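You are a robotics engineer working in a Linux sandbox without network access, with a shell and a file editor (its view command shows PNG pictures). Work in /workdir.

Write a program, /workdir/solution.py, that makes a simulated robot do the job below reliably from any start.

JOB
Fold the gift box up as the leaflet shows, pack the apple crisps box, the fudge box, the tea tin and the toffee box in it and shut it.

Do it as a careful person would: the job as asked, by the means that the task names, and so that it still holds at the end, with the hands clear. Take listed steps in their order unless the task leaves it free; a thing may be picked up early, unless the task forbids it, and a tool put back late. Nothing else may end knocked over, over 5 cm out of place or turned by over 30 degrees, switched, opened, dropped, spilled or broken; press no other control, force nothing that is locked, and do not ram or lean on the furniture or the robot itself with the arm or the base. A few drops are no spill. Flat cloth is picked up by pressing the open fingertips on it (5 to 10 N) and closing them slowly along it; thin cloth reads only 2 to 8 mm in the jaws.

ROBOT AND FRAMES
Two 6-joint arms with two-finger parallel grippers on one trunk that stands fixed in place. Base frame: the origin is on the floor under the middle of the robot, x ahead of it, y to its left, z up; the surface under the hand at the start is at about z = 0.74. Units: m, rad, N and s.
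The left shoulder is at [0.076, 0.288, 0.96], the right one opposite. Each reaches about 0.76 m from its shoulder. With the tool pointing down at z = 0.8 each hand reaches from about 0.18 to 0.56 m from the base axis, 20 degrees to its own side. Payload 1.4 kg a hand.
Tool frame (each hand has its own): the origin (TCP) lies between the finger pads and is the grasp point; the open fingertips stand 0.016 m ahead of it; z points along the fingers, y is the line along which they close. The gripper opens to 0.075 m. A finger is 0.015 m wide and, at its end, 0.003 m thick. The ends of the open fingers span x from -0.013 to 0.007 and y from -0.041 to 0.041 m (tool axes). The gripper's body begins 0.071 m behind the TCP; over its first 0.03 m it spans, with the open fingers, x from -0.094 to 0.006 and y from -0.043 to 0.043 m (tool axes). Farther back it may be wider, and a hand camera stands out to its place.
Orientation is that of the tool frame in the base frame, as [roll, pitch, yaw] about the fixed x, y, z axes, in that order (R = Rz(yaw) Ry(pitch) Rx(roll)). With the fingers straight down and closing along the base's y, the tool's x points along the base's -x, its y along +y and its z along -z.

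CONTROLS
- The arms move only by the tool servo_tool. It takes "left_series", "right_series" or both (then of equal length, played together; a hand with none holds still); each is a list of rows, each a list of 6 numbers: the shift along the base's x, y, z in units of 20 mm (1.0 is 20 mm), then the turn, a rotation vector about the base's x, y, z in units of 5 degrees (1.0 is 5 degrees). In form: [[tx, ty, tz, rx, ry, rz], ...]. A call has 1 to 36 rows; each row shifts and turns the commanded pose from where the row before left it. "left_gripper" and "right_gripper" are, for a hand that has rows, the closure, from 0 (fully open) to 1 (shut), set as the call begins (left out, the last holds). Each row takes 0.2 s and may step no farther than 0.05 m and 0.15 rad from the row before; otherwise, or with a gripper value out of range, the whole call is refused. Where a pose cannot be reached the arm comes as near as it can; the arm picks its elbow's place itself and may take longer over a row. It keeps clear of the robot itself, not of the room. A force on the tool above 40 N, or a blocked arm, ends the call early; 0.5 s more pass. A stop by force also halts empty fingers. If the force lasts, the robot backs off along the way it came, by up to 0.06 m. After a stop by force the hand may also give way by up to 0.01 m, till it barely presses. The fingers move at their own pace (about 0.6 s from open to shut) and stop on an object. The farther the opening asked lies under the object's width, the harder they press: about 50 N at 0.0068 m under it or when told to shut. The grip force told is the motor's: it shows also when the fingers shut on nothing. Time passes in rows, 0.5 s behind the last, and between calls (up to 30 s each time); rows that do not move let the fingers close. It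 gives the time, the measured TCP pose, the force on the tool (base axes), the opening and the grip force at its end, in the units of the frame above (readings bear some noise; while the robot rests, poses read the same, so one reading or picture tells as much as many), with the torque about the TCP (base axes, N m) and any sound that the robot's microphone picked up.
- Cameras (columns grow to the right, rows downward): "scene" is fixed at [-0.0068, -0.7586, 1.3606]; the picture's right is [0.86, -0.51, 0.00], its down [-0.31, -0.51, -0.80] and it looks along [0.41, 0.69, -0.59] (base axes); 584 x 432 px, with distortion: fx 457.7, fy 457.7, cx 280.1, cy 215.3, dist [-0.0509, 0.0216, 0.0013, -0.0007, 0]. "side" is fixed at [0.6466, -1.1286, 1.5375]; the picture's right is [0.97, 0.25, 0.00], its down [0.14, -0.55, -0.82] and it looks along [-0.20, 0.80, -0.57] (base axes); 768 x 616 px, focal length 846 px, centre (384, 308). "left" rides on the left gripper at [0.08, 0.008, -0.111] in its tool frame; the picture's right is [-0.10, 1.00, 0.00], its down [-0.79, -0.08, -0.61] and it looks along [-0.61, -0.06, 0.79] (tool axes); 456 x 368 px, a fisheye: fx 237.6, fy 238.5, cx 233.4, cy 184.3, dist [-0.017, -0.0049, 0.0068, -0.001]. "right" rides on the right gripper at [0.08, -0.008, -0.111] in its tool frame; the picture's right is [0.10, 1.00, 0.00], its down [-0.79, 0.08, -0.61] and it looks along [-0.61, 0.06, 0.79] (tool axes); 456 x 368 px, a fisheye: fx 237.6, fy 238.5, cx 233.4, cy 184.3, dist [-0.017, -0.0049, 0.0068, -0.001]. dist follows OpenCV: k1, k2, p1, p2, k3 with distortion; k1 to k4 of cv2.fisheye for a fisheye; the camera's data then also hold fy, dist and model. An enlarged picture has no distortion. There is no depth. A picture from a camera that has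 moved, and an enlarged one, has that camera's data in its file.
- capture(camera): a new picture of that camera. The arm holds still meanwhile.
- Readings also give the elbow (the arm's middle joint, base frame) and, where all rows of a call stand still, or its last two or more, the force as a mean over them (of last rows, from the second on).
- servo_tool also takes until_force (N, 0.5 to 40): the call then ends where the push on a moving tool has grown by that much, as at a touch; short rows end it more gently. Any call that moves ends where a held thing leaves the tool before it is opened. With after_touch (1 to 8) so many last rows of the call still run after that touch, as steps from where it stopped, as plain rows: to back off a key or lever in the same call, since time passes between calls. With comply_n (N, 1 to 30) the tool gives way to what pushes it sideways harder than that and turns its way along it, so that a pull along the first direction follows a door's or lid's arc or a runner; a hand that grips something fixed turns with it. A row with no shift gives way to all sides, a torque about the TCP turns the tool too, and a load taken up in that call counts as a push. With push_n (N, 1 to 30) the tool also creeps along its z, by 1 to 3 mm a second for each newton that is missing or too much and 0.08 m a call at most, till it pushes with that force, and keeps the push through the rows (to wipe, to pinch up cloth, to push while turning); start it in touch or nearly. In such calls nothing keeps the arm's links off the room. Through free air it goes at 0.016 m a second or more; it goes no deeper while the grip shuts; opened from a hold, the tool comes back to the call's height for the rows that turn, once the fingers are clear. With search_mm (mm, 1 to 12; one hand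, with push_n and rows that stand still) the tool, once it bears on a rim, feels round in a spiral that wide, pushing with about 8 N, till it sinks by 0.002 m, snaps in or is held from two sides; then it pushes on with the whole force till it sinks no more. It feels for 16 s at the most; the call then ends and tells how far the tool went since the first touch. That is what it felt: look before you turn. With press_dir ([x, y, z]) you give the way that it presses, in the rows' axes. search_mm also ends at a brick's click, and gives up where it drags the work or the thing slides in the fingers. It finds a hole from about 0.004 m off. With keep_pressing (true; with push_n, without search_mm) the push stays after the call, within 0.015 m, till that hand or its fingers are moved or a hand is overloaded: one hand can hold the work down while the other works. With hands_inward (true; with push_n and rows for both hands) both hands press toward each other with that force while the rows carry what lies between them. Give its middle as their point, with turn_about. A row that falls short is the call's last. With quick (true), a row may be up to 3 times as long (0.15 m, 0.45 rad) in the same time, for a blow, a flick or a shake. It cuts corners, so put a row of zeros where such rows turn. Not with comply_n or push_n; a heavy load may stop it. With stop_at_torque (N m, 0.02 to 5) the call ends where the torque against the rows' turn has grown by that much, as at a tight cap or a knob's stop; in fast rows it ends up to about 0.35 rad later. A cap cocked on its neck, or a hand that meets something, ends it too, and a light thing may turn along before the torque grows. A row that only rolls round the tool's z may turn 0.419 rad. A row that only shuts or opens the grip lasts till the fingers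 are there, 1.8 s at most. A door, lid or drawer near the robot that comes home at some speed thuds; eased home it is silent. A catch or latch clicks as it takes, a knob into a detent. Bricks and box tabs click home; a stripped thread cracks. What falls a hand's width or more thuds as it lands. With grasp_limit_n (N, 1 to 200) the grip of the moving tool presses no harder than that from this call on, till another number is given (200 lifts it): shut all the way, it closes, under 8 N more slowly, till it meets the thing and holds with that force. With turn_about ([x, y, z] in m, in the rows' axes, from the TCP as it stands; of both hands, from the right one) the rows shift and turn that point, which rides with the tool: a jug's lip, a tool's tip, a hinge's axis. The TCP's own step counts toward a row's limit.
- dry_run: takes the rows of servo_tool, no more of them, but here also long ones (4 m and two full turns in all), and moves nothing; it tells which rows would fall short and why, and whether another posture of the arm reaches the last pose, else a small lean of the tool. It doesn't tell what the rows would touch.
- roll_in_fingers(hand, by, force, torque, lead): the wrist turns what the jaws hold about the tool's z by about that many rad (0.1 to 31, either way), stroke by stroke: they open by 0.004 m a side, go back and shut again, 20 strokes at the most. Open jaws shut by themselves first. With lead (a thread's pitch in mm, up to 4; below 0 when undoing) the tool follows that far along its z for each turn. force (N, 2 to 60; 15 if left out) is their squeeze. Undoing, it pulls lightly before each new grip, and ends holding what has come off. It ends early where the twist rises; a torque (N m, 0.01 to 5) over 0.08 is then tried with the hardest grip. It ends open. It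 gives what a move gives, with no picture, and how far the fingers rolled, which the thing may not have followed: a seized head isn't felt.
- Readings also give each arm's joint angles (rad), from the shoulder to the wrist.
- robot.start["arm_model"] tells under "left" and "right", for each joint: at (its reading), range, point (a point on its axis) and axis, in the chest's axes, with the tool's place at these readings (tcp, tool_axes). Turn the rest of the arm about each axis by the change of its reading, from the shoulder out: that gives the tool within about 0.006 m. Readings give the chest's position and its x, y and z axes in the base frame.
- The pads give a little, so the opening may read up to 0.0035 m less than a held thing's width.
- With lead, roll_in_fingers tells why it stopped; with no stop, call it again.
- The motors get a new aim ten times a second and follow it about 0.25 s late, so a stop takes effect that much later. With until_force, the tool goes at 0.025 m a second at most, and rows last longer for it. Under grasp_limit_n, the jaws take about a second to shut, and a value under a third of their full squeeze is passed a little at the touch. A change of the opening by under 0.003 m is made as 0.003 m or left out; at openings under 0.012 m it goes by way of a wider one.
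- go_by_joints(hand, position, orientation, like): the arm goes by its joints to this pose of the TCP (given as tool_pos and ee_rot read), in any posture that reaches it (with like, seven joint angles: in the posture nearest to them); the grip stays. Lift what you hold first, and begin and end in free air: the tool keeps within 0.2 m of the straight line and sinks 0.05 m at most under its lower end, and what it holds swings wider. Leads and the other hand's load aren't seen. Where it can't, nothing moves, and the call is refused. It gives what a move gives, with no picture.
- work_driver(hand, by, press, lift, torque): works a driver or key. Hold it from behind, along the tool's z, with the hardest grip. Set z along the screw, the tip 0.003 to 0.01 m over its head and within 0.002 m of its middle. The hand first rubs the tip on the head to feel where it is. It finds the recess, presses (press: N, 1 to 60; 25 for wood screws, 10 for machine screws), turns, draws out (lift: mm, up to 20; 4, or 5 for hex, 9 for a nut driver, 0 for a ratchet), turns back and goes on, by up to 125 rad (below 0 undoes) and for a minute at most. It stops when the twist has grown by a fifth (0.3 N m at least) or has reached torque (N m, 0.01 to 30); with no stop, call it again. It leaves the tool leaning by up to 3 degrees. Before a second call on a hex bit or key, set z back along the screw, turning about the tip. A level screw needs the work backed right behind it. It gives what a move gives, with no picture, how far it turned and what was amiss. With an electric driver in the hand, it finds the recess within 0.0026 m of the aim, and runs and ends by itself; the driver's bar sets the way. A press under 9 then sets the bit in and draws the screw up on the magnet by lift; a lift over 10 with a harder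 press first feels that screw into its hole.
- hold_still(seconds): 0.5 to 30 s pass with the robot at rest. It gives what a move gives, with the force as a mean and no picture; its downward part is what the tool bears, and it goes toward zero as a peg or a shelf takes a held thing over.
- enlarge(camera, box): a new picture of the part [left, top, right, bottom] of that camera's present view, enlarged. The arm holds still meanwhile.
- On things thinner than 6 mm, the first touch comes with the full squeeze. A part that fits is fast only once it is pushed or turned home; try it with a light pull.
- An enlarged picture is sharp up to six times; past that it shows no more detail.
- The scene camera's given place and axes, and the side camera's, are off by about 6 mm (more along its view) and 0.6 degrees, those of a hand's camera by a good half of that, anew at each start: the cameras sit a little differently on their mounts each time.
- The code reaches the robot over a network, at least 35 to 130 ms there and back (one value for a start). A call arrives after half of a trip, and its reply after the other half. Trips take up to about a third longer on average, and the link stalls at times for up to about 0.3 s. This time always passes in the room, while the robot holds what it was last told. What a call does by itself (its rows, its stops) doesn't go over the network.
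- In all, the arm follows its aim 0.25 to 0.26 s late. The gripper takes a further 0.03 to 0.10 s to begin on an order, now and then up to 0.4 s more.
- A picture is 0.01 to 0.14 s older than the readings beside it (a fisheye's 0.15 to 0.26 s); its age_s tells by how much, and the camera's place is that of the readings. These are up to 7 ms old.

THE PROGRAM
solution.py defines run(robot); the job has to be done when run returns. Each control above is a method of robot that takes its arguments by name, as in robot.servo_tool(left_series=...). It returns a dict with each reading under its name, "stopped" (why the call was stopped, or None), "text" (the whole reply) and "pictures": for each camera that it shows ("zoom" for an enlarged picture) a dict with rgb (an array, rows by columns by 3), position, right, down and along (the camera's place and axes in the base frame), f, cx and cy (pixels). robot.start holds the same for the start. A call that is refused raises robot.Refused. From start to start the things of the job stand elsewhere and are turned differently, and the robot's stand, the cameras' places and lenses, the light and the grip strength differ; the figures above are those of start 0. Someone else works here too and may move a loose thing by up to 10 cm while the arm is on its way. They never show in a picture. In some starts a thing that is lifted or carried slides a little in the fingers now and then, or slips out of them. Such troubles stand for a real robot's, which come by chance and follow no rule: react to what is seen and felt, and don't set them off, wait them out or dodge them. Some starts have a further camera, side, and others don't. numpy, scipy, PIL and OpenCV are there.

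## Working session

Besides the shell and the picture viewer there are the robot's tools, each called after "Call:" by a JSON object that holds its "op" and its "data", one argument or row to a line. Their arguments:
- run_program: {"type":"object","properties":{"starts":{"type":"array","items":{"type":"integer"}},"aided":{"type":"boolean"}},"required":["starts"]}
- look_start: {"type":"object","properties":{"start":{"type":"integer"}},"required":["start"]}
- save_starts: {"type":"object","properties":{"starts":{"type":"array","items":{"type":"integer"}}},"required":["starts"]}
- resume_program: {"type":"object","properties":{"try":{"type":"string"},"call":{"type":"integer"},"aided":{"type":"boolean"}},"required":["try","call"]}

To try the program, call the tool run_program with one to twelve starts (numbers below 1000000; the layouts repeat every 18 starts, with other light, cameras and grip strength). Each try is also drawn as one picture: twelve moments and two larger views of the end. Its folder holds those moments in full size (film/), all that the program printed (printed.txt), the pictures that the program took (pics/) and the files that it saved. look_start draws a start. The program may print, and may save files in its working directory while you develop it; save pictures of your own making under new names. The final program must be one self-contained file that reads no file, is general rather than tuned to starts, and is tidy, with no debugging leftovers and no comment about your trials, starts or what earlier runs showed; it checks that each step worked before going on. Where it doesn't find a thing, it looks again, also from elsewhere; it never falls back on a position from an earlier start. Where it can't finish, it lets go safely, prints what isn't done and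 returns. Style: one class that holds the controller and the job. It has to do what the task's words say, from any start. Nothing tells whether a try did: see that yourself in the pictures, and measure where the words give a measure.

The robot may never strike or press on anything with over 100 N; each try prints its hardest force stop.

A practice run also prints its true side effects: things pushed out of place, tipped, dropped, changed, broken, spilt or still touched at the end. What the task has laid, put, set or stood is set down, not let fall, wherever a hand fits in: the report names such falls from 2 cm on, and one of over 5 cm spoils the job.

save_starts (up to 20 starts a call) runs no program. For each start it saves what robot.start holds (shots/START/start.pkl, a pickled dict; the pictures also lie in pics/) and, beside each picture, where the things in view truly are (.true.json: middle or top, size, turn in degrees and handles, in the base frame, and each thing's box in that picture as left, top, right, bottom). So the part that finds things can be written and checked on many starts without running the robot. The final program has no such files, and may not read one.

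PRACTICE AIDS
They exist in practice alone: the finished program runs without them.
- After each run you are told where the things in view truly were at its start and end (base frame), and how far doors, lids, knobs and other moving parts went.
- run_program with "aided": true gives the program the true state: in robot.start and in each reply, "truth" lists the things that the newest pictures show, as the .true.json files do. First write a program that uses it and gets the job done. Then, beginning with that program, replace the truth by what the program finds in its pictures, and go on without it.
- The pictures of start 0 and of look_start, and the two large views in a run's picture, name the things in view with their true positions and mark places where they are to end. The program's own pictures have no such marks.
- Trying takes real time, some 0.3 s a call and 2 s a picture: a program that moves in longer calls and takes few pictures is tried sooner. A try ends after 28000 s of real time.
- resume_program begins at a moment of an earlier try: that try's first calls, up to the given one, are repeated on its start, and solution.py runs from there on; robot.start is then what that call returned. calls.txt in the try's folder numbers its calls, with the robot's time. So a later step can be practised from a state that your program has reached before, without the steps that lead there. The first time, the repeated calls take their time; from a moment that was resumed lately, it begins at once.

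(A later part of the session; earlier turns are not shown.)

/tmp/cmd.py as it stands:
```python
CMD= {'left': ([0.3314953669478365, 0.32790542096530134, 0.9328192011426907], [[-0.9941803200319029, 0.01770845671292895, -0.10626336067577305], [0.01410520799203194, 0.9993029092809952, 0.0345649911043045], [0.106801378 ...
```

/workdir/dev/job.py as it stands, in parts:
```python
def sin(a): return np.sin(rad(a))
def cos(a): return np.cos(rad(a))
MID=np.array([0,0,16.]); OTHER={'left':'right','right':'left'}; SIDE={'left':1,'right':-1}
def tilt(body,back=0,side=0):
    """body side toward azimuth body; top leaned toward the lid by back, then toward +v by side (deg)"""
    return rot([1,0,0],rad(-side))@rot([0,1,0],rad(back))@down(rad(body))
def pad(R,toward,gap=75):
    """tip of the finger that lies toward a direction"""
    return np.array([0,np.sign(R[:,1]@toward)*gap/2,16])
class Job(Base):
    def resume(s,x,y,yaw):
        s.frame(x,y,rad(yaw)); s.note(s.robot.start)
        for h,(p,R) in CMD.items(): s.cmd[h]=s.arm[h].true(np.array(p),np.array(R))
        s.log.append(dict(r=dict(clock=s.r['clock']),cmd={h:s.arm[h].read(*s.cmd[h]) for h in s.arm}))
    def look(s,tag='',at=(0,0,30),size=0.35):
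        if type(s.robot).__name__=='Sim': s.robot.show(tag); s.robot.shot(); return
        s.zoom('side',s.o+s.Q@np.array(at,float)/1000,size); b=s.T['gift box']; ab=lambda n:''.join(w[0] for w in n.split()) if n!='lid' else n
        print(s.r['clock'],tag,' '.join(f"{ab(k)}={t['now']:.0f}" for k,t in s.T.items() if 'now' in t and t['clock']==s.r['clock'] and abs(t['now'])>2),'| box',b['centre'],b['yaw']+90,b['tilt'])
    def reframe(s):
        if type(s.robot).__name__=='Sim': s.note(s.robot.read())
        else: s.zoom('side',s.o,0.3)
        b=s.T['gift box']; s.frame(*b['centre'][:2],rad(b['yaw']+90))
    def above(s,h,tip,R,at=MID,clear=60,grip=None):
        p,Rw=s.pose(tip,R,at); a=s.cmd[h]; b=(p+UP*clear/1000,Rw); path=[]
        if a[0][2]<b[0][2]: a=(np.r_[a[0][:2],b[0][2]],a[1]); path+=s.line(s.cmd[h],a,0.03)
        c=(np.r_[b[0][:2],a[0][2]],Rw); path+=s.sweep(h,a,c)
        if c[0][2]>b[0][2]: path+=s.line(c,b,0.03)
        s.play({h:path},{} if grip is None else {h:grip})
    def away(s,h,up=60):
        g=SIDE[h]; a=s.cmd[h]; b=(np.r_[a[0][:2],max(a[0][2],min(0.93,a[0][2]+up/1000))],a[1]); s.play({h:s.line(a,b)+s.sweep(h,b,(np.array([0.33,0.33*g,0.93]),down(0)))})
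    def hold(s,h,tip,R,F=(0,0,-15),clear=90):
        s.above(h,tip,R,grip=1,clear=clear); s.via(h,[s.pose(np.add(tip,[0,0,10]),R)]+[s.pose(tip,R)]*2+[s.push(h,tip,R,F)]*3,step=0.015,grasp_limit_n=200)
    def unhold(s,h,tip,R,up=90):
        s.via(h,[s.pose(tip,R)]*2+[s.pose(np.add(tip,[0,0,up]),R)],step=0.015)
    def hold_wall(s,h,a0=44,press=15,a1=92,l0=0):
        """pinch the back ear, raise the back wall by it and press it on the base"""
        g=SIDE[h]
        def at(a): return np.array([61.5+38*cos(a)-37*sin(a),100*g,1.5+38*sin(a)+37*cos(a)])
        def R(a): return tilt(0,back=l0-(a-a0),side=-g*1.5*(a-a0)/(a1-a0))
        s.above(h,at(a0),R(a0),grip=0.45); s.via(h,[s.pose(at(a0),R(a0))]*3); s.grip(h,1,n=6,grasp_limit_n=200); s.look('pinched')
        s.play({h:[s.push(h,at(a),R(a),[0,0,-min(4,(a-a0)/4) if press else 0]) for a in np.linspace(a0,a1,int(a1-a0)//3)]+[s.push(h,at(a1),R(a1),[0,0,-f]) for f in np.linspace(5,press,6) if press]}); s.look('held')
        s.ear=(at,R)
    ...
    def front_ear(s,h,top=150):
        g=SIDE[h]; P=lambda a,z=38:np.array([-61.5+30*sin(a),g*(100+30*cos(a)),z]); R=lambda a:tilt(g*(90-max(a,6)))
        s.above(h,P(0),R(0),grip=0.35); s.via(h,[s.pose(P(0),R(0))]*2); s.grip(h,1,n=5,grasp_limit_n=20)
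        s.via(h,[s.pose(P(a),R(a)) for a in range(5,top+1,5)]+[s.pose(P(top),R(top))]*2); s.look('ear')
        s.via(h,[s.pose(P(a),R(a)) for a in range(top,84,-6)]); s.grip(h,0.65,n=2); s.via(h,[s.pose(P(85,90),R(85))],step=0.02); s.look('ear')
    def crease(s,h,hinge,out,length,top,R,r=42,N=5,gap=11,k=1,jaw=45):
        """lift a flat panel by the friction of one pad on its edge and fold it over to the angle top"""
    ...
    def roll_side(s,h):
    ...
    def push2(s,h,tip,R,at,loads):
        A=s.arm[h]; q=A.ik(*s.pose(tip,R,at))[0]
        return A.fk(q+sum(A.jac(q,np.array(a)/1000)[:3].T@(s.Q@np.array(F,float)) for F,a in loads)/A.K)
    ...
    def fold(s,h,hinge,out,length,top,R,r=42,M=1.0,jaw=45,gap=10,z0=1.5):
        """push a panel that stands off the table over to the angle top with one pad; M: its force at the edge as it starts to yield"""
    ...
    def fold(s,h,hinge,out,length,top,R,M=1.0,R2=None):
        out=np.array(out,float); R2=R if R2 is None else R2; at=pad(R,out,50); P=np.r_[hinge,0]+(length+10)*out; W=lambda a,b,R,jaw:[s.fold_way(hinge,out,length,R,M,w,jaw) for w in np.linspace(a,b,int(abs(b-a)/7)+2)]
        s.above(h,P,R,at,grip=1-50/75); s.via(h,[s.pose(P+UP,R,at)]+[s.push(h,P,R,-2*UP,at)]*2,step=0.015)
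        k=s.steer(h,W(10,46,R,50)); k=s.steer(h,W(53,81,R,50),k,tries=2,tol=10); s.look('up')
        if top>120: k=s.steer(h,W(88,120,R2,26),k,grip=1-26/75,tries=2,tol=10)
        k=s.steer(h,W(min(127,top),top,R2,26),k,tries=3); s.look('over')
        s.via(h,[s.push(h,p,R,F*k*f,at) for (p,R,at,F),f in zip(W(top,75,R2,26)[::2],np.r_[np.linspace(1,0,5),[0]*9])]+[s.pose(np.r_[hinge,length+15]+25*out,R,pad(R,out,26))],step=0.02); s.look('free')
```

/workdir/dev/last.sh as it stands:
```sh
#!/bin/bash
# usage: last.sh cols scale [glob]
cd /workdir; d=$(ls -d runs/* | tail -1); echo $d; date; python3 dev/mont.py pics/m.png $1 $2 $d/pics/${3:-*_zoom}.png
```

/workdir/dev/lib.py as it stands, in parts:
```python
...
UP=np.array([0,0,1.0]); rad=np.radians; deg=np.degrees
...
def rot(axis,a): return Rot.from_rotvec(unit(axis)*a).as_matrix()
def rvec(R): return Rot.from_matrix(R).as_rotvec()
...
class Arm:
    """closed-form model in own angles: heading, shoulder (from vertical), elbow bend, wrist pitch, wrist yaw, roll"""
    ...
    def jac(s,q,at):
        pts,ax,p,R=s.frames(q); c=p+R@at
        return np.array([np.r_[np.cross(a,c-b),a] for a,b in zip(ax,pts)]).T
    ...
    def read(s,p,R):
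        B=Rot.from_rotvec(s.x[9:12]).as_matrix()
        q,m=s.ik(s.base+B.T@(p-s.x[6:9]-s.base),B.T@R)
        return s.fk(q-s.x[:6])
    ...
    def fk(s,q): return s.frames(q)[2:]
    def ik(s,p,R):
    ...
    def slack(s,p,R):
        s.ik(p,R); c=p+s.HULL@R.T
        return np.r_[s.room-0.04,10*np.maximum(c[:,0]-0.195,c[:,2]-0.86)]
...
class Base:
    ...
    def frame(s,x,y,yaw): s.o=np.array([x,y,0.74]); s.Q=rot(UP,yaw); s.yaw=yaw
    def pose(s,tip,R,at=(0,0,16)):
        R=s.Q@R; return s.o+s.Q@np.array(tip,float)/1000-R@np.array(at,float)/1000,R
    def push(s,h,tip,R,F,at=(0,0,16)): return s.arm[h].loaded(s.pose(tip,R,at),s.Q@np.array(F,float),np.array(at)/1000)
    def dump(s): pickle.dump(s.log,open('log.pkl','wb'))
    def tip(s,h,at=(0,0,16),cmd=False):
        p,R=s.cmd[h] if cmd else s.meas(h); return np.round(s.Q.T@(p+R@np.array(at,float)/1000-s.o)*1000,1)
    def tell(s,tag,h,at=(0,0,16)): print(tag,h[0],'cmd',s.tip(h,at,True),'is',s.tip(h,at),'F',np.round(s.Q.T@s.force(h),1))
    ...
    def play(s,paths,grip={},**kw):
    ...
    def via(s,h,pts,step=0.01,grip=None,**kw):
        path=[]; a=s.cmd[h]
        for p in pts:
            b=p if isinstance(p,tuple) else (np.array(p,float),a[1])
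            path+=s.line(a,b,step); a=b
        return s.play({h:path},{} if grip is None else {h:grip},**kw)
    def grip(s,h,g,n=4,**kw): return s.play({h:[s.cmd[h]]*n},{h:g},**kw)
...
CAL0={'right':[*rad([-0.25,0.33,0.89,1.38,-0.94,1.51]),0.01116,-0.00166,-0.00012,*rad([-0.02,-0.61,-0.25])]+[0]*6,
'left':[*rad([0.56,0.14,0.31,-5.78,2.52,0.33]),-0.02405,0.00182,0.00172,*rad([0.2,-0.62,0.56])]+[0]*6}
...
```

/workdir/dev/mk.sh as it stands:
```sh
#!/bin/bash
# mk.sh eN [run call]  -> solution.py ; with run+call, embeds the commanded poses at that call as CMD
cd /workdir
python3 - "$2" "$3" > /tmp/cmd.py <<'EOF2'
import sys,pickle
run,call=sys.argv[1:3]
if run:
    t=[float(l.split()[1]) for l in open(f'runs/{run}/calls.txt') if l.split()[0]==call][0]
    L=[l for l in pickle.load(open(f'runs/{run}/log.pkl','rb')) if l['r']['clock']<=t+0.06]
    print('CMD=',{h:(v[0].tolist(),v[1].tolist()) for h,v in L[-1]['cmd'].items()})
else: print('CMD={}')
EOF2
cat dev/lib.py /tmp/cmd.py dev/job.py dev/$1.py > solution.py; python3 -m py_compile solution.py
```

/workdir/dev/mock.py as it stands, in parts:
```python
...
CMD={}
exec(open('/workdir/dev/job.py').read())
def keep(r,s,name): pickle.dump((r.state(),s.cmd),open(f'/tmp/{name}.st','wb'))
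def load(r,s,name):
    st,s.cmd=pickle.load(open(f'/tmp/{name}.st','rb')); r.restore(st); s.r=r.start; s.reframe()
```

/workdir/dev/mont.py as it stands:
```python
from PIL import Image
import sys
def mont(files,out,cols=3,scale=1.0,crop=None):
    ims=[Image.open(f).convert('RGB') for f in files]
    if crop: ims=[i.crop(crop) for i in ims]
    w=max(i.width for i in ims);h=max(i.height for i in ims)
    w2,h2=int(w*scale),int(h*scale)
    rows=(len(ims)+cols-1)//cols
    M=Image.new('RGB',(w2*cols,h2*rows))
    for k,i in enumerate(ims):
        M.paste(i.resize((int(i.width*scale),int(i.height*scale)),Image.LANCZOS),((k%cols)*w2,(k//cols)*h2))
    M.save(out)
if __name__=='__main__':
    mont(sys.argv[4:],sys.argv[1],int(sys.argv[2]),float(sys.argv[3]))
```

Call:
{"op": "resume_program", "data": {
  "try": "021_start0",
  "call": 84,
  "aided": true
}}

```text
start 0: the program ran to its end; ended at 194 s after 15 calls; force stops 0; side effects: gift box is still touched; picture: runs/024_start0/film.png
truly, at the start (base frame, m): gift box middle [0.342, -0.112, 0.741], turned -74.0 degrees; apple crisps box middle [0.467, 0.264, 0.755], turned 56.0 degrees; gift box inside top [0.346, -0.111, 0.743], turned -74.0 degrees; fudge box middle [0.469, 0.147, 0.753], turned 85.0 degrees; tea tin middle [0.338, -0.477, 0.756], turned -158.0 degrees; toffee box middle [0.572, -0.274, 0.752], turned 176.0 degrees; gift box left wall top middle [0.296, 0.052, 0.741], turned to 0.0 degrees (shut 90.0, open 0.0); gift box left inner wall middle [0.287, 0.085, 0.741], turned to 0.0 degrees (shut 90.0, open 0.0); gift box left outer wall middle [0.306, 0.018, 0.741], turned to 0.0 degrees (shut 90.0, open 0.0); gift box left back ear middle [0.396, 0.036,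 0.741], turned to 0.0 degrees (shut 90.0, open 0.0); gift box left front ear middle [0.219, -0.014, 0.741], turned to -0.0 degrees (shut 90.0, open 0.0); gift box right front ear middle [0.287, -0.259, 0.741], turned to -0.0 degrees (shut 90.0, open 0.0); gift box right outer wall middle [0.378, -0.242, 0.741], turned to 0.0 degrees (shut 90.0, open 0.0); gift box left lid wing middle [0.489, 0.049, 0.741], turned to 0.0 degrees (shut 90.0, open 0.0); gift box right wall top middle [0.387, -0.275, 0.741], turned to 0.0 degrees (shut 90.0, open 0.0); gift box back wall middle [0.431, -0.087, 0.741], turned to -0.0 degrees (shut 90.0, open 0.0)
truly, at the end (base frame, m): gift box middle [0.465, -0.07, 0.741], turned -71.0 degrees; apple crisps box middle [0.467, 0.264, 0.755], turned 56.0 degrees; gift box inside top [0.469, -0.069, 0.743], turned -71.0 degrees; fudge box middle [0.48, 0.156, 0.753], turned 94.0 degrees; tea tin middle [0.338, -0.477, 0.756], turned -158.0 degrees; toffee box middle [0.624, -0.247, 0.752], turned -174.0 degrees; gift box front wall middle [0.379, -0.1, 0.75], turned to 15.7 degrees (shut 90.0, open 0.0); gift box back wall middle [0.548, -0.042, 0.759], turned to 33.2 degrees (shut 90.0, open 0.0); gift box left outer wall middle [0.421, 0.057, 0.742], turned to 0.2 degrees (shut 90.0, open 0.0); gift box left front ear middle [0.338, 0.021, 0.75], turned to 0.0 degrees (shut 90.0, open 0.0); gift box right outer wall middle [0.509, -0.198, 0.742], turned to 0.2 degrees (shut 90.0, open 0.0); gift box left back ear middle [0.499, 0.053, 0.78], turned to 77.1 degrees (shut 90.0, open 0.0); gift box right front ear middle [0.421, -0.22, 0.75], turned to 0.0 degrees (shut 90.0, open 0.0); gift box right back ear middle [0.566, -0.144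, 0.781], turned to 85.6 degrees (shut 90.0, open 0.0); gift box left wall top middle [0.41, 0.09, 0.742], turned to -0.0 degrees (shut 90.0, open 0.0); gift box right wall top middle [0.52, -0.231, 0.742], turned to 0.0 degrees (shut 90.0, open 0.0)
truly, parts that move: gift box left wall top turns from 90 (shut) to 0 (open) degrees: 0 at the start, 0 to 0 on the way, -0 at the end; gift box left inner wall turns from 90 (shut) to 0 (open) degrees: 0 at the start, 0 to 0 on the way, -0 at the end; gift box left outer wall turns from 90 (shut) to 0 (open) degrees: 0 at the start, 0 to 1 on the way, 0.2 at the end; gift box left back ear turns from 90 (shut) to 0 (open) degrees: 0 at the start, 0 to 77.1 on the way, 77.1 at the end; gift box left front ear turns from 90 (shut) to 0 (open) degrees: -0 at the start, -0 to -0 on the way, 0 at the end; gift box right front ear turns from 90 (shut) to 0 (open) degrees: -0 at the start, -0 to -0 on the way, 0 at the end; gift box right outer wall turns from 90 (shut) to 0 (open) degrees: 0 at the start, 0 to 0.9 on the way, 0.2 at the end; gift box left lid wing turns from 90 (shut) to 0 (open) degrees: 0 at the start, 0 to 0 on the way, 0 at the end
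right hand would fall short: row 7, 8 (row 7: the arm would meet the other arm; short by 0.014 m and 0.035 rad; another posture of the arm reaches the last pose)
TEXT 176.4 ['stops so far: 1', 'stopped in row 22 (left hand): the arm was blocked (hand on something outside); the commanded pose is now the measured one']
STOP 176.4 stopped in row 22 (left hand): the arm was blocked (hand on something outside); the commanded pose is now the measured one
TEXT 180.4 ['stops so far: 1']
TEXT 182.2 ['stops so far: 1']
TEXT 184.6 ['stops so far: 1']
   steer [-101.  -55.   24.] [-93.2 -59.6  23.8] lag -7.5 k 0.83 [-3.2 -1.8 -0.7]
TEXT 186.6 ['stops so far: 1']
   steer [-68. -55.  44.] [-69.6 -68.   44.7] lag 1.9 k 0.86 [-6.1 -1.9  0.9]
186.6 up fw=27 rbe=86 bw=30 lbe=77 | box [0.416, -0.095, 0.75] 15.0 8
TEXT 189.0 ['stops so far: 1']
   steer [-38. -55.  42.] [-29.1 -64.6  40.8] lag -8.5 k 0.65 [-5.3 -1.8 -0.6]
TEXT 191.2 ['stops so far: 1']
   steer [-18. -55.  18.] [-25.8 -56.2   7.8] lag -6.6 k 0.39 [-1.4  0.1  0.7]
191.2 over fw=15 rbe=86 bw=33 lbe=77 | box [0.465, -0.07, 0.742] 19.0 0
TEXT 193.7 ['stops so far: 1']
193.7 free fw=16 rbe=86 bw=33 lbe=77 | box [0.465, -0.07, 0.741] 19.0 0
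```

```bash
cd /workdir; bash dev/last.sh 4 0.5
```

```text
runs/024_start0
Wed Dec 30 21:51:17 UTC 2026
```

View /workdir/pics/m.png

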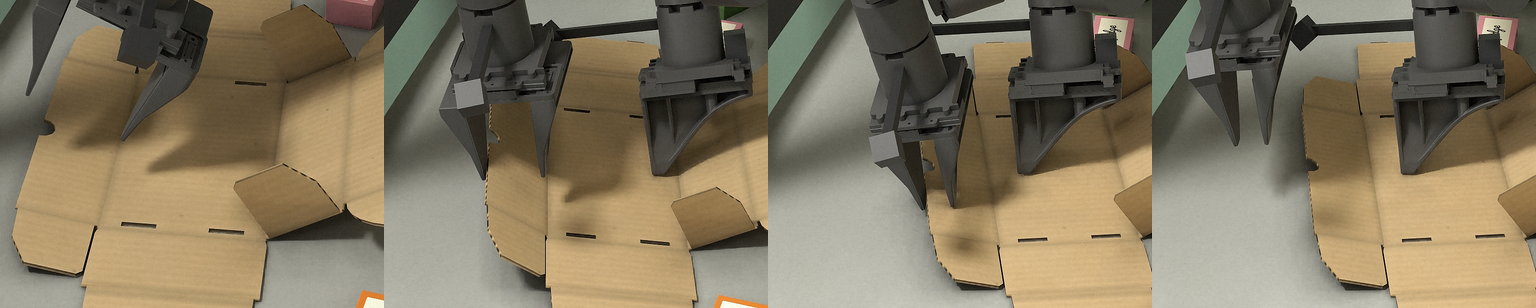

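```bash
cd /workdir; cat > /tmp/t.py <<'EOF'
exec(open('dev/lib.py').read())
import glob
for run in('016','017','021','022','024'):
    L=pickle.load(open(glob.glob(f'runs/{run}*')[0]+'/log.pkl','rb')); best={}
    for l in L:
        r=l['r']
        for h in('left','right'):
            if h+'_tool_pos' not in r: continue
            A=Arm(h); m=(np.array(r[h+'_tool_pos']),Rot.from_euler('xyz',r[h+'_ee_rot']).as_matrix()); c=l['cmd'][h]
            d=np.linalg.norm(c[0]-m[0]); dq=A.ik(*c)[0]-A.ik(*m)[0]
            if d>best.get(h,(0,))[0]: best[h]=(round(d,3),round(np.linalg.norm(rvec(c[1]@m[1].T)),2),dq.round(3),r['clock'],r[h+'_wrist_force'],r['stopped'])
    for h in best: print(run,h,*best[h])
EOF
python3 /tmp/t.py
```

```text
016 left 0.133 0.39 [ 0.003  0.15   0.096  0.093 -0.201  0.044] 139.9 [-0.2, -1.0, 26.3] None
016 right 0.024 0.09 [-0.005 -0.002 -0.013 -0.072  0.015  0.003] 168.2 [-3.5, -2.8, -0.6] None
017 left 0.126 0.37 [ 0.001  0.144  0.09   0.085 -0.186  0.044] 173.5 [-0.1, -0.2, 26.6] None
017 right 0.059 0.21 [-0.009 -0.009 -0.034 -0.163  0.066 -0.032] 160.1 [-7.3, -1.6, 1.0] None
021 left 0.275 0.5 [-0.16   0.786 -0.333 -0.11   0.035  0.23 ] 166.6 [-1.7, 2.2, -0.4] None
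021 right 0.089 0.25 [-0.028 -0.097 -0.087 -0.049  0.1   -0.053] 173.2 [-4.5, -2.5, 1.3] None
022 left 0.12 0.34 [-0.001  0.152  0.079  0.077 -0.154  0.033] 216.5 [0.0, 0.6, 25.3] None
022 right 0.048 0.18 [-0.005 -0.012 -0.025 -0.139  0.032 -0.018] 183.9 [-5.0, -2.0, 1.9] None
024 left 0.172 0.52 [-0.003  0.18   0.103  0.195 -0.216  0.058] 176.4 [4.1, -4.9, 0.3] stopped in row 22 (left hand): the arm was blocked (hand on something outside); the commanded pose is now the measured one
024 right 0.05 0.18 [-0.002 -0.011 -0.035 -0.134 -0.001 -0.011] 186.6 [-5.8, -2.7, 0.9] None
```

```bash
cd /workdir
cat >> dev/job.py <<'EOF'
    def pry(s,h,edge,out,body,top=30,N=15,span=73,side=0,again=False):
        out=np.array(out,float); ax=np.cross(out,UP); R=lambda a:rot(ax,rad(a))@tilt(body,0,side); far=lambda w:pad(R(0),-out,w); near=lambda w:pad(R(0),out,w)
        P=np.r_[edge,3]-span*out; L=lambda a,w,f,n:s.push2(h,P,R(a),far(w),[(-f*UP,far(w)),(-n*UP,near(w))]); w=span-2
        s.above(h,P,R(-2.3),far(75),grip=0,clear=30)
        s.via(h,[s.pose(P+5*UP,R(-2.3),far(75))]+[L(-2.3,75,13*f,12*f) for f in(.2,.5,1,1)],step=0.015); s.tell('down',h,near(75))
        s.play({h:[L(-2.3,w,13,12)]*3},{h:1},grasp_limit_n=N); print('open',s.r[h+'_opening'],s.r[h+'_grip_force'])
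        if not top: return P,R,far
        s.via(h,[L(a,w,21,-1) for a in np.linspace(-2,top,int(top/4)+2)]); print('open',s.r[h+'_opening']); s.look('pry',P+40*out,0.2)
        s.grip(h,0,n=1); s.via(h,[s.pose(P+2*UP,R(top),far(75)),s.pose(P+40*UP,R(top),far(75))],step=0.02); s.look('free',P+40*out,0.2)
EOF
cat > dev/e18.py <<'EOF'
def run(robot,cal=CAL0):
    s=Job(robot,cal); s.resume(.385,-.098,7.8); h='right'
    s.pry(h,[-123.5,-45],[-1,0,0],90,42,20,span=67); s.reframe()
    P,R,far=s.pry(h,[-123.5,-45],[-1,0,0],90,0,20,span=65)
    for w in(60,50,40,28,16,4):
        s.play({h:[s.push(h,P,R(-2),[0,0,-8],far(w))]*2},{h:1-(w-8)/75 if w>8 else 1},grasp_limit_n=45); print('open',s.r[h+'_opening'],s.r[h+'_grip_force']); s.look('close',P,0.2)
        if s.r[h+'_opening']*1000>w+3: break
    s.dump()
EOF
bash dev/mk.sh e18 021_start0 84
```

```text
(no output)
```

Call:
{"op": "resume_program", "data": {
  "try": "021_start0",
  "call": 84,
  "aided": true
}}

```text
start 0: the program ran to its end; ended at 189 s after 25 calls; force stops 0; side effects: gift box is still touched; gift box front is still touched; picture: runs/025_start0/film.png
truly, at the start (base frame, m): gift box middle [0.342, -0.112, 0.741], turned -74.0 degrees; apple crisps box middle [0.467, 0.264, 0.755], turned 56.0 degrees; gift box inside top [0.346, -0.111, 0.743], turned -74.0 degrees; fudge box middle [0.469, 0.147, 0.753], turned 85.0 degrees; tea tin middle [0.338, -0.477, 0.756], turned -158.0 degrees; toffee box middle [0.572, -0.274, 0.752], turned 176.0 degrees; gift box left wall top middle [0.296, 0.052, 0.741], turned to 0.0 degrees (shut 90.0, open 0.0); gift box left inner wall middle [0.287, 0.085, 0.741], turned to 0.0 degrees (shut 90.0, open 0.0); gift box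 left outer wall middle [0.306, 0.018, 0.741], turned to 0.0 degrees (shut 90.0, open 0.0); gift box left back ear middle [0.396, 0.036, 0.741], turned to 0.0 degrees (shut 90.0, open 0.0); gift box left front ear middle [0.219, -0.014, 0.741], turned to -0.0 degrees (shut 90.0, open 0.0); gift box right front ear middle [0.287, -0.259, 0.741], turned to -0.0 degrees (shut 90.0, open 0.0); gift box right outer wall middle [0.378, -0.242, 0.741], turned to 0.0 degrees (shut 90.0, open 0.0); gift box left lid wing middle [0.489, 0.049, 0.741], turned to 0.0 degrees (shut 90.0, open 0.0); gift box right wall top middle [0.387, -0.275, 0.741], turned to 0.0 degrees (shut 90.0, open 0.0); gift box back wall middle [0.431, -0.087, 0.741], turned to -0.0 degrees (shut 90.0, open 0.0)
truly, at the end (base frame, m): gift box middle [0.389, -0.097, 0.741], turned -84.0 degrees; apple crisps box middle [0.467, 0.264, 0.755], turned 56.0 degrees; gift box inside top [0.393, -0.096, 0.743], turned -84.0 degrees; fudge box middle [0.469, 0.147, 0.753], turned 85.0 degrees; tea tin middle [0.338, -0.477, 0.756], turned -158.0 degrees; toffee box middle [0.572, -0.274, 0.752], turned 176.0 degrees; gift box front wall middle [0.326, -0.104, 0.773], turned to 86.0 degrees (shut 90.0, open 0.0); gift box right front ear middle [0.34, -0.23, 0.772], turned to 0.0 degrees (shut 90.0, open 0.0); gift box right outer wall middle [0.404, -0.231, 0.742], turned to 0.0 degrees (shut 90.0, open 0.0); gift box right wall top middle [0.408, -0.265, 0.742], turned to -0.0 degrees (shut 90.0, open 0.0); gift box right back ear middle [0.474, -0.19, 0.78], turned to 85.6 degrees (shut 90.0, open 0.0); gift box back wall middle [0.477, -0.087, 0.757], turned to 29.5 degrees (shut 90.0, open 0.0); gift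 box right inner wall middle [0.412, -0.3, 0.742], turned to -0.0 degrees (shut 90.0, open 0.0); gift box left front ear middle [0.312, 0.023, 0.772], turned to 0.0 degrees (shut 90.0, open 0.0); gift box left outer wall middle [0.374, 0.038, 0.742], turned to 0.0 degrees (shut 90.0, open 0.0); gift box left back ear middle [0.451, 0.017, 0.78], turned to 77.1 degrees (shut 90.0, open 0.0)
truly, parts that move: gift box left wall top turns from 90 (shut) to 0 (open) degrees: 0 at the start, 0 to 0 on the way, 0 at the end; gift box left inner wall turns from 90 (shut) to 0 (open) degrees: 0 at the start, 0 to 0 on the way, 0 at the end; gift box left outer wall turns from 90 (shut) to 0 (open) degrees: 0 at the start, 0 to 0.1 on the way, 0 at the end; gift box left back ear turns from 90 (shut) to 0 (open) degrees: 0 at the start, 0 to 77.1 on the way, 77.1 at the end; gift box left front ear turns from 90 (shut) to 0 (open) degrees: -0 at the start, -0 to -0 on the way, 0 at the end; gift box right front ear turns from 90 (shut) to 0 (open) degrees: -0 at the start, -0 to -0 on the way, 0 at the end; gift box right outer wall turns from 90 (shut) to 0 (open) degrees: 0 at the start, 0 to 0.2 on the way, 0 at the end; gift box left lid wing turns from 90 (shut) to 0 (open) degrees: 0 at the start, 0 to 0 on the way, 0 at the end
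down r cmd [-167.6  -44.6  -23.6] is [-134.7  -41.6   -3.1] F [-1.9  0.8 22.9]
open 0.0624 19.2
open 0.0576
172.7 pry fw=56 rbe=86 bw=30 lbe=77 | box [0.384, -0.098, 0.741] 8.0 0
175.9 free fw=24 rbe=86 bw=30 lbe=77 | box [0.385, -0.098, 0.742] 8.0 0
down r cmd [-169.4  -44.3  -23.1] is [-137.9  -42.8   -1.6] F [-3.9  0.9 22. ]
open 0.0572 17.7
open 0.0532 10.1
183.0 close fw=24 rbe=86 bw=30 lbe=77 | box [0.384, -0.098, 0.742] 8.0 0
open 0.0436 5.8
184.1 close fw=32 rbe=86 bw=30 lbe=77 | box [0.387, -0.098, 0.741] 7.0 0
open 0.0336 9.5
185.1 close fw=45 rbe=86 bw=30 lbe=77 | box [0.388, -0.098, 0.741] 7.0 0
open 0.0204 4.8
186.2 close fw=65 rbe=86 bw=30 lbe=77 | box [0.39, -0.097, 0.741] 7.0 0
open 0.0084 3.5
187.3 close fw=78 rbe=86 bw=30 lbe=77 | box [0.39, -0.097, 0.741] 7.0 0
open 0.0024 50.6
188.9 close fw=86 rbe=86 bw=30 lbe=77 | box [0.389, -0.097, 0.741] 6.0 0
```

```bash
cd /workdir; bash dev/last.sh 5 0.4
```

```text
runs/025_start0
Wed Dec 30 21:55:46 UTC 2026
```

View /workdir/pics/m.png

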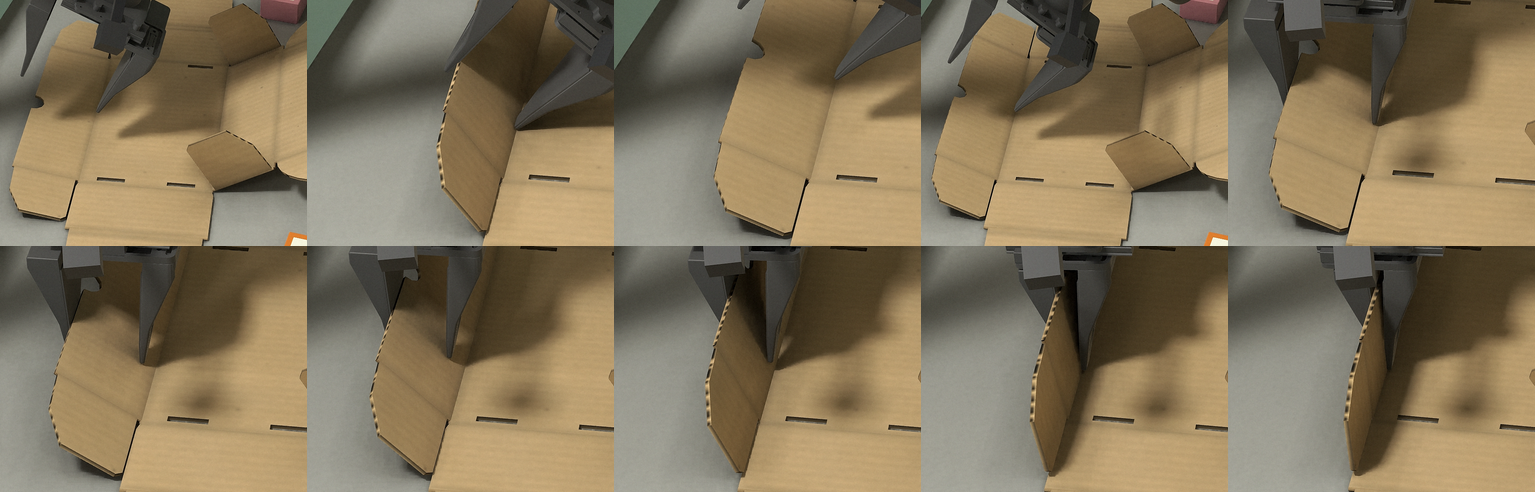

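```bash
cd /workdir
cat > /tmp/t.py <<'EOF'
exec(open('dev/lib.py').read()); exec(open('dev/job.py').read())
class S(Job):
    def __init__(s): s.arm={h:Arm(h) for h in SIDE}
s=S()
for x,y,yaw in((.389,-.097,6),(.40,0,0),(.37,0,0),(.34,0,0)):
  s.frame(x,y,rad(yaw))
  for v in(-75,-30,30):
    for side in(0,-15,-30):
      o=[]
      for w in(90,120,130,140,150,160):
        R=rot([0,1,0],rad(w-90))@tilt(90,0,side); P=np.array([-61.5-25*cos(w),v,25*sin(w)]); g=s.arm['right'].slack(*s.pose(P,R)); o.append('%d:%5.2f'%(g.argmin(),g.min()))
      print(x,y,v,side,*o)
EOF
python3 /tmp/t.py; tail -3 runs/025_start0/calls.txt
```

```text
0.389 -0.097 -75 0 18: 0.69 9: 0.21 9:-0.05 9:-0.38 9:-0.72 9:-0.82
0.389 -0.097 -75 -15 18: 0.71 9: 0.28 9: 0.01 9:-0.29 9:-0.71 9:-0.82
0.389 -0.097 -75 -30 5: 0.61 9: 0.32 9: 0.07 9:-0.22 9:-0.63 9:-0.81
0.389 -0.097 -30 0 18: 0.64 9: 0.17 9:-0.11 9:-0.60 9:-0.71 9:-0.82
0.389 -0.097 -30 -15 18: 0.67 9: 0.29 9: 0.01 9:-0.33 9:-0.69 9:-0.80
0.389 -0.097 -30 -30 18: 0.70 9: 0.38 9: 0.11 9:-0.19 9:-0.67 9:-0.79
0.389 -0.097 30 0 18: 0.58 9: 0.08 9:-0.28 9:-0.58 9:-0.70 12:-0.87
0.389 -0.097 30 -15 18: 0.61 9: 0.27 9:-0.04 9:-0.53 9:-0.66 9:-0.79
0.389 -0.097 30 -30 18: 0.63 9: 0.44 9: 0.15 9:-0.19 9:-0.62 9:-0.76
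0.4 0 -75 0 9: 0.79 9: 0.06 9:-0.36 9:-0.56 9:-0.68 12:-0.92
0.4 0 -75 -15 18: 0.82 9: 0.29 9:-0.03 9:-0.50 9:-0.64 9:-0.77
0.4 0 -75 -30 18: 0.82 9: 0.50 9: 0.20 9:-0.14 9:-0.58 9:-0.73
0.4 0 -30 0 9: 0.70 9:-0.10 9:-0.42 12:-0.59 12:-0.88 12:-1.15
0.4 0 -30 -15 18: 0.82 9: 0.24 9:-0.13 9:-0.47 12:-0.62 12:-0.92
0.4 0 -30 -30 18: 0.82 9: 0.52 9: 0.21 9:-0.19 9:-0.53 9:-0.70
0.4 0 30 0 9: 0.55 12:-0.31 12:-0.63 12:-0.94 12:-1.23 12:-1.49
0.4 0 30 -15 18: 0.82 9: 0.09 9:-0.27 12:-0.59 12:-0.92 12:-1.21
0.4 0 30 -30 18: 0.82 9: 0.52 12: 0.18 9:-0.27 12:-0.54 12:-0.86
0.37 0 -75 0 18: 0.51 9: 0.18 9:-0.10 9:-0.55 9:-0.67 9:-0.79
0.37 0 -75 -15 18: 0.51 9: 0.40 9: 0.13 9:-0.19 9:-0.62 9:-0.76
0.37 0 -75 -30 18: 0.51 9: 0.61 9: 0.34 9: 0.04 9:-0.31 9:-0.71
0.37 0 -30 0 18: 0.51 9: 0.08 9:-0.33 9:-0.53 9:-0.66 12:-0.90
0.37 0 -30 -15 18: 0.51 9: 0.36 9: 0.07 9:-0.39 9:-0.59 9:-0.74
0.37 0 -30 -30 18: 0.51 9: 0.64 9: 0.36 9: 0.05 9:-0.43 9:-0.67
0.37 0 30 0 18: 0.51 9:-0.27 12:-0.40 12:-0.70 12:-0.99 12:-1.25
0.37 0 30 -15 18: 0.51 9: 0.27 9:-0.13 9:-0.39 12:-0.66 12:-0.96
0.37 0 30 -30 18: 0.51 9: 0.65 9: 0.37 9:-0.01 9:-0.41 9:-0.61
0.34 0 -75 0 18: 0.22 9: 0.29 9: 0.04 9:-0.25 9:-0.66 9:-0.78
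0.34 0 -75 -15 18: 0.22 9: 0.50 9: 0.25 9:-0.02 9:-0.35 9:-0.74
0.34 0 -75 -30 18: 0.22 22: 0.61 9: 0.46 9: 0.19 9:-0.11 9:-0.47
0.34 0 -30 0 18: 0.22 9: 0.20 9:-0.07 9:-0.51 9:-0.64 9:-0.77
0.34 0 -30 -15 18: 0.22 9: 0.47 9: 0.22 9:-0.09 9:-0.56 9:-0.71
0.34 0 -30 -30 18: 0.22 22: 0.61 9: 0.50 9: 0.21 9:-0.12 9:-0.64
0.34 0 30 0 18: 0.22 9: 0.00 9:-0.36 9:-0.48 12:-0.76 12:-1.03
0.34 0 30 -15 18: 0.22 9: 0.40 9: 0.12 9:-0.36 9:-0.51 12:-0.72
0.34 0 30 -30 18: 0.22 22: 0.61 9: 0.52 9: 0.21 9:-0.23 9:-0.57
107 187.3 s enlarge
108 188.9 s servo_tool
109 188.9 s enlarge
```

```bash
cd /workdir; python3 - <<'EOF'
t=open('/workdir/dev/job.py').read()
t=t.replace("s.above(h,P(0),R(0),grip=0.35); s.via(h,[s.pose(P(0),R(0))]*2); s.grip(h,1,n=5,grasp_limit_n=20)","s.above(h,P(0)-[14,0,0],R(0),grip=0.1); s.via(h,[s.pose(P(0)-[14,0,0],R(0))]*2); s.via(h,[s.pose(P(0)-[d,0,0],R(0)) for d in(12,8,4,0,0,0,0)],grip=1,grasp_limit_n=25)")
open('/workdir/dev/job.py','w').write(t)
EOF
cat >> dev/job.py <<'EOF'
    def turn_wall(s,h,hinge,out,R0,r,a0,a1,M,side=0,press=4):
        """turn a pinched panel about its crease"""
        out=np.array(out,float); ax=np.cross(out,UP); A=s.arm[h]; path=[]
        for w in np.linspace(a0,a1,int(abs(a1-a0)/4)+2):
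            R=rot(ax,rad(w-90))@R0(w); P=np.r_[hinge,1.5]+r*(out*cos(w)+UP*sin(w)); q=A.ik(*s.pose(P,R))[0]; J=A.jac(q,MID/1000)
            path.append(A.fk(q+(J[:3].T@(-press*UP)+J[3:].T@(s.Q@ax)*M(w))/A.K))
        s.via(h,path+path[-1:],step=0.015)
EOF
cat > dev/e19.py <<'EOF'
def run(robot,cal=CAL0):
    s=Job(robot,cal); s.resume(.389,-.097,6.4); h='right'; s.tell('pinch',h); r=s.tip(h)[2]
    R0=lambda w:tilt(90,0,-(w-90)*0.3)
    s.turn_wall(h,[-61.5,-42],[-1,0,0],R0,r,90,132,lambda w:0.4+(w-90)*0.004); s.look('over'); s.tell('over',h)
    s.turn_wall(h,[-61.5,-42],[-1,0,0],R0,r,132,80,lambda w:(w-66)*0.008); s.grip(h,0.5,n=2); s.via(h,[s.pose([-80,-42,90],tilt(90,-8))],step=0.02); s.look('free'); s.reframe()
    H=([15,45,4],tilt(0,back=-5,side=16)); s.hold('left',*H,F=(0,0,-20)); s.front_ear('right'); s.away('right'); s.unhold('left',*H); s.away('left'); s.reframe()
    H=([15,-45,4],tilt(0,back=-5,side=-18)); s.hold('right',*H,F=(0,0,-20)); s.front_ear('left'); s.away('left'); s.unhold('right',*H); s.reframe(); s.look('ears')
    for top,span in((42,73),(45,70)): s.pry(h,[0,-233.5],[0,-1,0],0,top,15,span=span)
    s.dump()
EOF
bash dev/mk.sh e19 025_start0 109
```

```text
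(no output)
```

Call:
{"op": "resume_program", "data": {
  "try": "025_start0",
  "call": 109,
  "aided": true
}}

```text
start 0: the program ran to its end; ended at 291 s after 54 calls; force stops 0; side effects: none; picture: runs/026_start0/film.png
truly, at the start (base frame, m): gift box middle [0.342, -0.112, 0.741], turned -74.0 degrees; apple crisps box middle [0.467, 0.264, 0.755], turned 56.0 degrees; gift box inside top [0.346, -0.111, 0.743], turned -74.0 degrees; fudge box middle [0.469, 0.147, 0.753], turned 85.0 degrees; tea tin middle [0.338, -0.477, 0.756], turned -158.0 degrees; toffee box middle [0.572, -0.274, 0.752], turned 176.0 degrees; gift box left wall top middle [0.296, 0.052, 0.741], turned to 0.0 degrees (shut 90.0, open 0.0); gift box left inner wall middle [0.287, 0.085, 0.741], turned to 0.0 degrees (shut 90.0, open 0.0); gift box left outer wall middle [0.306, 0.018, 0.741], turned to 0.0 degrees (shut 90.0, open 0.0); gift box left back ear middle [0.396, 0.036, 0.741], turned to 0.0 degrees (shut 90.0, open 0.0); gift box left front ear middle [0.219, -0.014, 0.741], turned to -0.0 degrees (shut 90.0, open 0.0); gift box right front ear middle [0.287, -0.259, 0.741], turned to -0.0 degrees (shut 90.0, open 0.0); gift box right outer wall middle [0.378, -0.242, 0.741], turned to 0.0 degrees (shut 90.0, open 0.0); gift box left lid wing middle [0.489, 0.049, 0.741], turned to 0.0 degrees (shut 90.0, open 0.0); gift box right wall top middle [0.387, -0.275, 0.741], turned to 0.0 degrees (shut 90.0, open 0.0); gift box back wall middle [0.431, -0.087, 0.741], turned to -0.0 degrees (shut 90.0, open 0.0)
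truly, at the end (base frame, m): gift box middle [0.387, -0.083, 0.742], turned -81.0 degrees; apple crisps box middle [0.467, 0.264, 0.755], turned 56.0 degrees; gift box inside top [0.391, -0.083, 0.743], turned -81.0 degrees; fudge box middle [0.476, 0.148, 0.753], turned 94.0 degrees; tea tin middle [0.338, -0.477, 0.756], turned -158.0 degrees; toffee box middle [0.572, -0.274, 0.752], turned 176.0 degrees; gift box right inner wall middle [0.417, -0.283, 0.752], turned to 19.6 degrees (shut 90.0, open 0.0); gift box right wall top middle [0.412, -0.251, 0.742], turned to -0.2 degrees (shut 90.0, open 0.0); gift box right outer wall middle [0.407, -0.217, 0.742], turned to 0.0 degrees (shut 90.0, open 0.0); gift box right front ear middle [0.348, -0.197, 0.781], turned to 75.1 degrees (shut 90.0, open 0.0); gift box right back ear middle [0.48, -0.172, 0.779], turned to 86.2 degrees (shut 90.0, open 0.0); gift box right lid wing middle [0.578, -0.171, 0.79], turned to 0.0 degrees (shut 90.0, open 0.0); gift box front wall middle [0.31, -0.095, 0.768], turned to 57.7 degrees (shut 90.0, open 0.0); gift box back wall middle [0.477, -0.07, 0.754], turned to 23.0 degrees (shut 90.0, open 0.0); gift box lid middle [0.56, -0.057, 0.79], turned to -0.0 degrees (shut 90.0, open 0.0); gift box left inner wall middle [0.357, 0.119, 0.742], turned to 0.0 degrees (shut 90.0, open 0.0)
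truly, parts that move: gift box left wall top turns from 90 (shut) to 0 (open) degrees: 0 at the start, 0 to 0 on the way, 0 at the end; gift box left inner wall turns from 90 (shut) to 0 (open) degrees: 0 at the start, 0 to 0 on the way, 0 at the end; gift box left outer wall turns from 90 (shut) to 0 (open) degrees: 0 at the start, -0.6 to 0.1 on the way, -0 at the end; gift box left back ear turns from 90 (shut) to 0 (open) degrees: 0 at the start, 0 to 77.1 on the way, 77.1 at the end; gift box left front ear turns from 90 (shut) to 0 (open) degrees: -0 at the start, -0 to 135.5 on the way, 71.5 at the end; gift box right front ear turns from 90 (shut) to 0 (open) degrees: -0 at the start, -1.5 to 143.4 on the way, 75.1 at the end; gift box right outer wall turns from 90 (shut) to 0 (open) degrees: 0 at the start, 0 to 2.1 on the way, 0 at the end; gift box left lid wing turns from 90 (shut) to 0 (open) degrees: 0 at the start, 0 to 0 on the way, 0 at the end
pinch r cmd [-76.  -47.3  -8.9] is [-60.9 -44.8   1.1] F [-1.4  0.1  5.8]
192.2 over fw=110 row=2 rbe=86 bw=30 lbe=77 | box [0.406, -0.104, 0.761] 1.0 15
over r cmd [-66.1 -43.1  -6.3] is [-46.8 -49.4  33.4] F [ 0.4  4.4 16.9]
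198.9 free fw=59 rbe=86 bw=31 lbe=77 | box [0.39, -0.097, 0.742] 3.0 0
TEXT 201.9 ['left hand out of reach, approached as far as the arm can: row 11 (row 11: the arm would meet the other arm; short by 0.012 m and 0.017 rad)']
TEXT 202.7 ['left hand out of reach, approached as far as the arm can: row 1 (row 1: the arm would meet the other arm; short by 0.01 m and 0.0 rad)']
TEXT 203.5 ['right hand out of reach, approached as far as the arm can: row 1 (row 1: the arm would meet the other arm; short by 0.008 m and 0.0 rad)']
218.6 ear fw=88 rfe=143 rbe=86 bw=30 lbe=77 | box [0.395, -0.089, 0.741] 8.0 0
223.9 ear fw=59 rfe=75 rbe=86 bw=30 lbe=77 | box [0.395, -0.088, 0.742] 7.0 0
tamed left 240.2 15
tamed left 243.4 15
tamed left 245.4 15
tamed left 247.9 13
TEXT 254.3 ['left hand out of reach, approached as far as the arm can: row 29 (row 29: the arm would meet the other arm; short by 0.002 m and 0.087 rad)']
254.3 ear fw=90 rfe=75 rbe=86 bw=30 lfe=136 lbe=77 | box [0.393, -0.088, 0.741] 8.0 0
TEXT 255.2 ['left hand out of reach, approached as far as the arm can: row 1 (row 1: the arm would meet the other arm; short by 0.002 m and 0.087 rad)']
258.6 ear fw=58 rfe=75 rbe=86 bw=30 lfe=72 lbe=77 | box [0.393, -0.088, 0.741] 8.0 0
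264.9 ears fw=58 rfe=75 rbe=86 bw=30 lfe=72 lbe=77 | box [0.393, -0.088, 0.742] 8.0 0
down r cmd [ -17.5 -235.7  -47.7] is [   0.2 -235.8   -1.7] F [-0.8  4.6 22.8]
open 0.0628 3.5
open 0.0
274.9 pry fw=58 rfe=75 rbe=100 bw=12 lbe=77 | box [0.391, -0.09, 0.742] 9.0 0
278.1 free fw=58 rfe=75 rbe=86 bw=22 | box [0.387, -0.085, 0.742] 8.0 0
down r cmd [ -17.5 -238.5  -47.9] is [  -0.8 -239.6   -4.2] F [-0.  -0.9 23.6]
open 0.0668 13.2
open 0.0572
287.9 pry fw=58 rfe=75 rbe=98 bw=23 riw=48 | box [0.387, -0.086, 0.742] 8.0 0
290.8 free fw=58 rfe=75 rbe=86 bw=23 riw=20 | box [0.387, -0.083, 0.742] 9.0 0
```

```bash
cd /workdir; bash dev/last.sh 5 0.4
```

```text
runs/026_start0
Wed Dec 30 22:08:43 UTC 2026
```

View /workdir/pics/m.png

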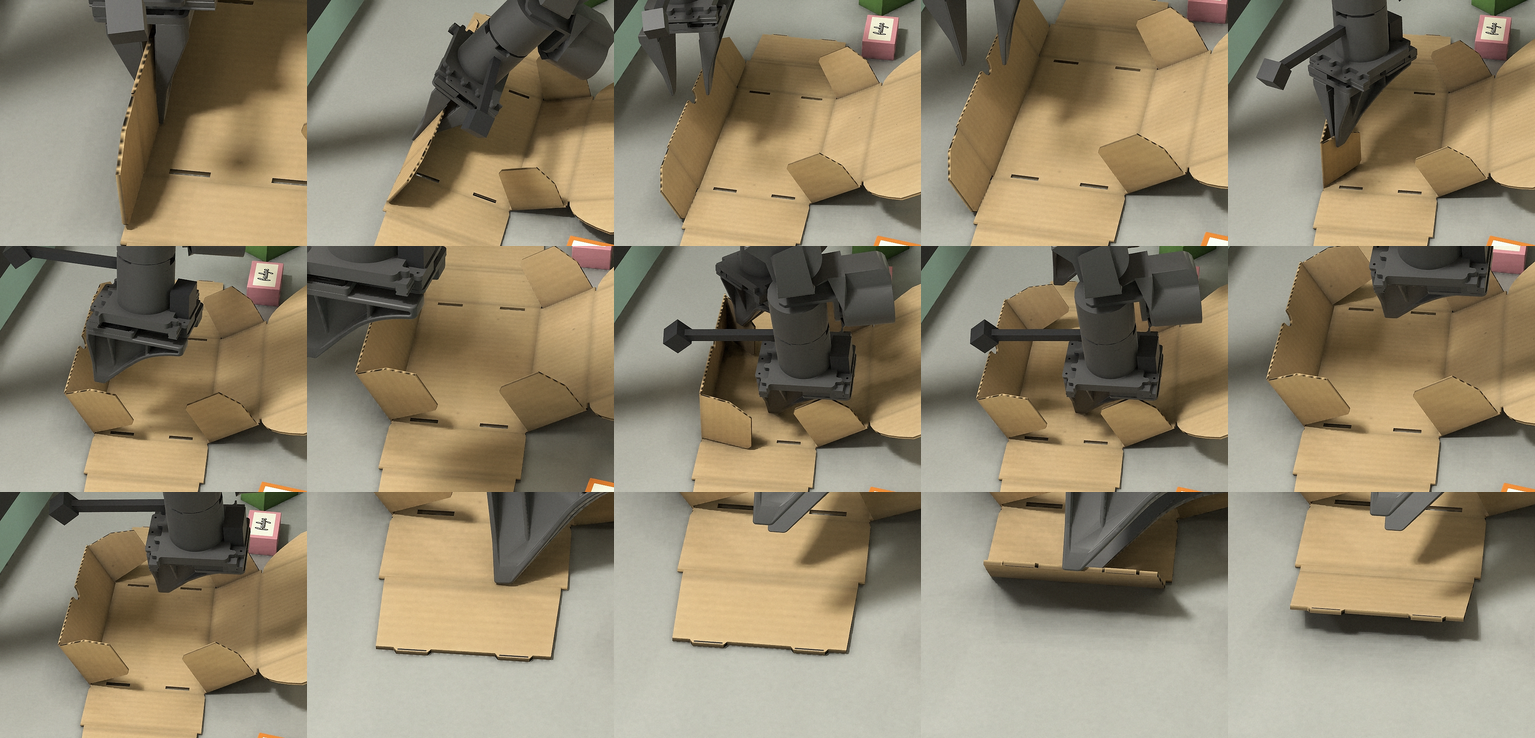

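```bash
cd /workdir
tail -1 runs/026_start0/calls.txt
cat > dev/e20.py <<'EOF'
def run(robot,cal=CAL0):
    s=Job(robot,cal); s.resume(.387,-.083,9); h='right'; g=-1; back=-10
    H=([-5,40,4],tilt(0,back=back,side=16)); s.away(h); s.hold('left',*H,F=(0,0,-20))
    s.fold(h,[-5,171*g],[0,g,0],62.5,145,tilt(0,back=back,side=9*g),0.6)
    s.crease(h,[-12,103*g],[0,g,0],69,85,tilt(0,back=-18,side=15*g),r=45,gap=25,k=1.7,jaw=75); s.away(h); s.unhold('left',*H); s.reframe(); s.look('side'); s.dump()
    s.hold_wall('left',23,15,92,20); s.reframe(); s.dump()
    s.roll_side(h); s.dump()
EOF
bash dev/mk.sh e20 026_start0 $(tail -1 runs/026_start0/calls.txt | cut -d' ' -f1)
```

```text
163 290.8 s enlarge
```

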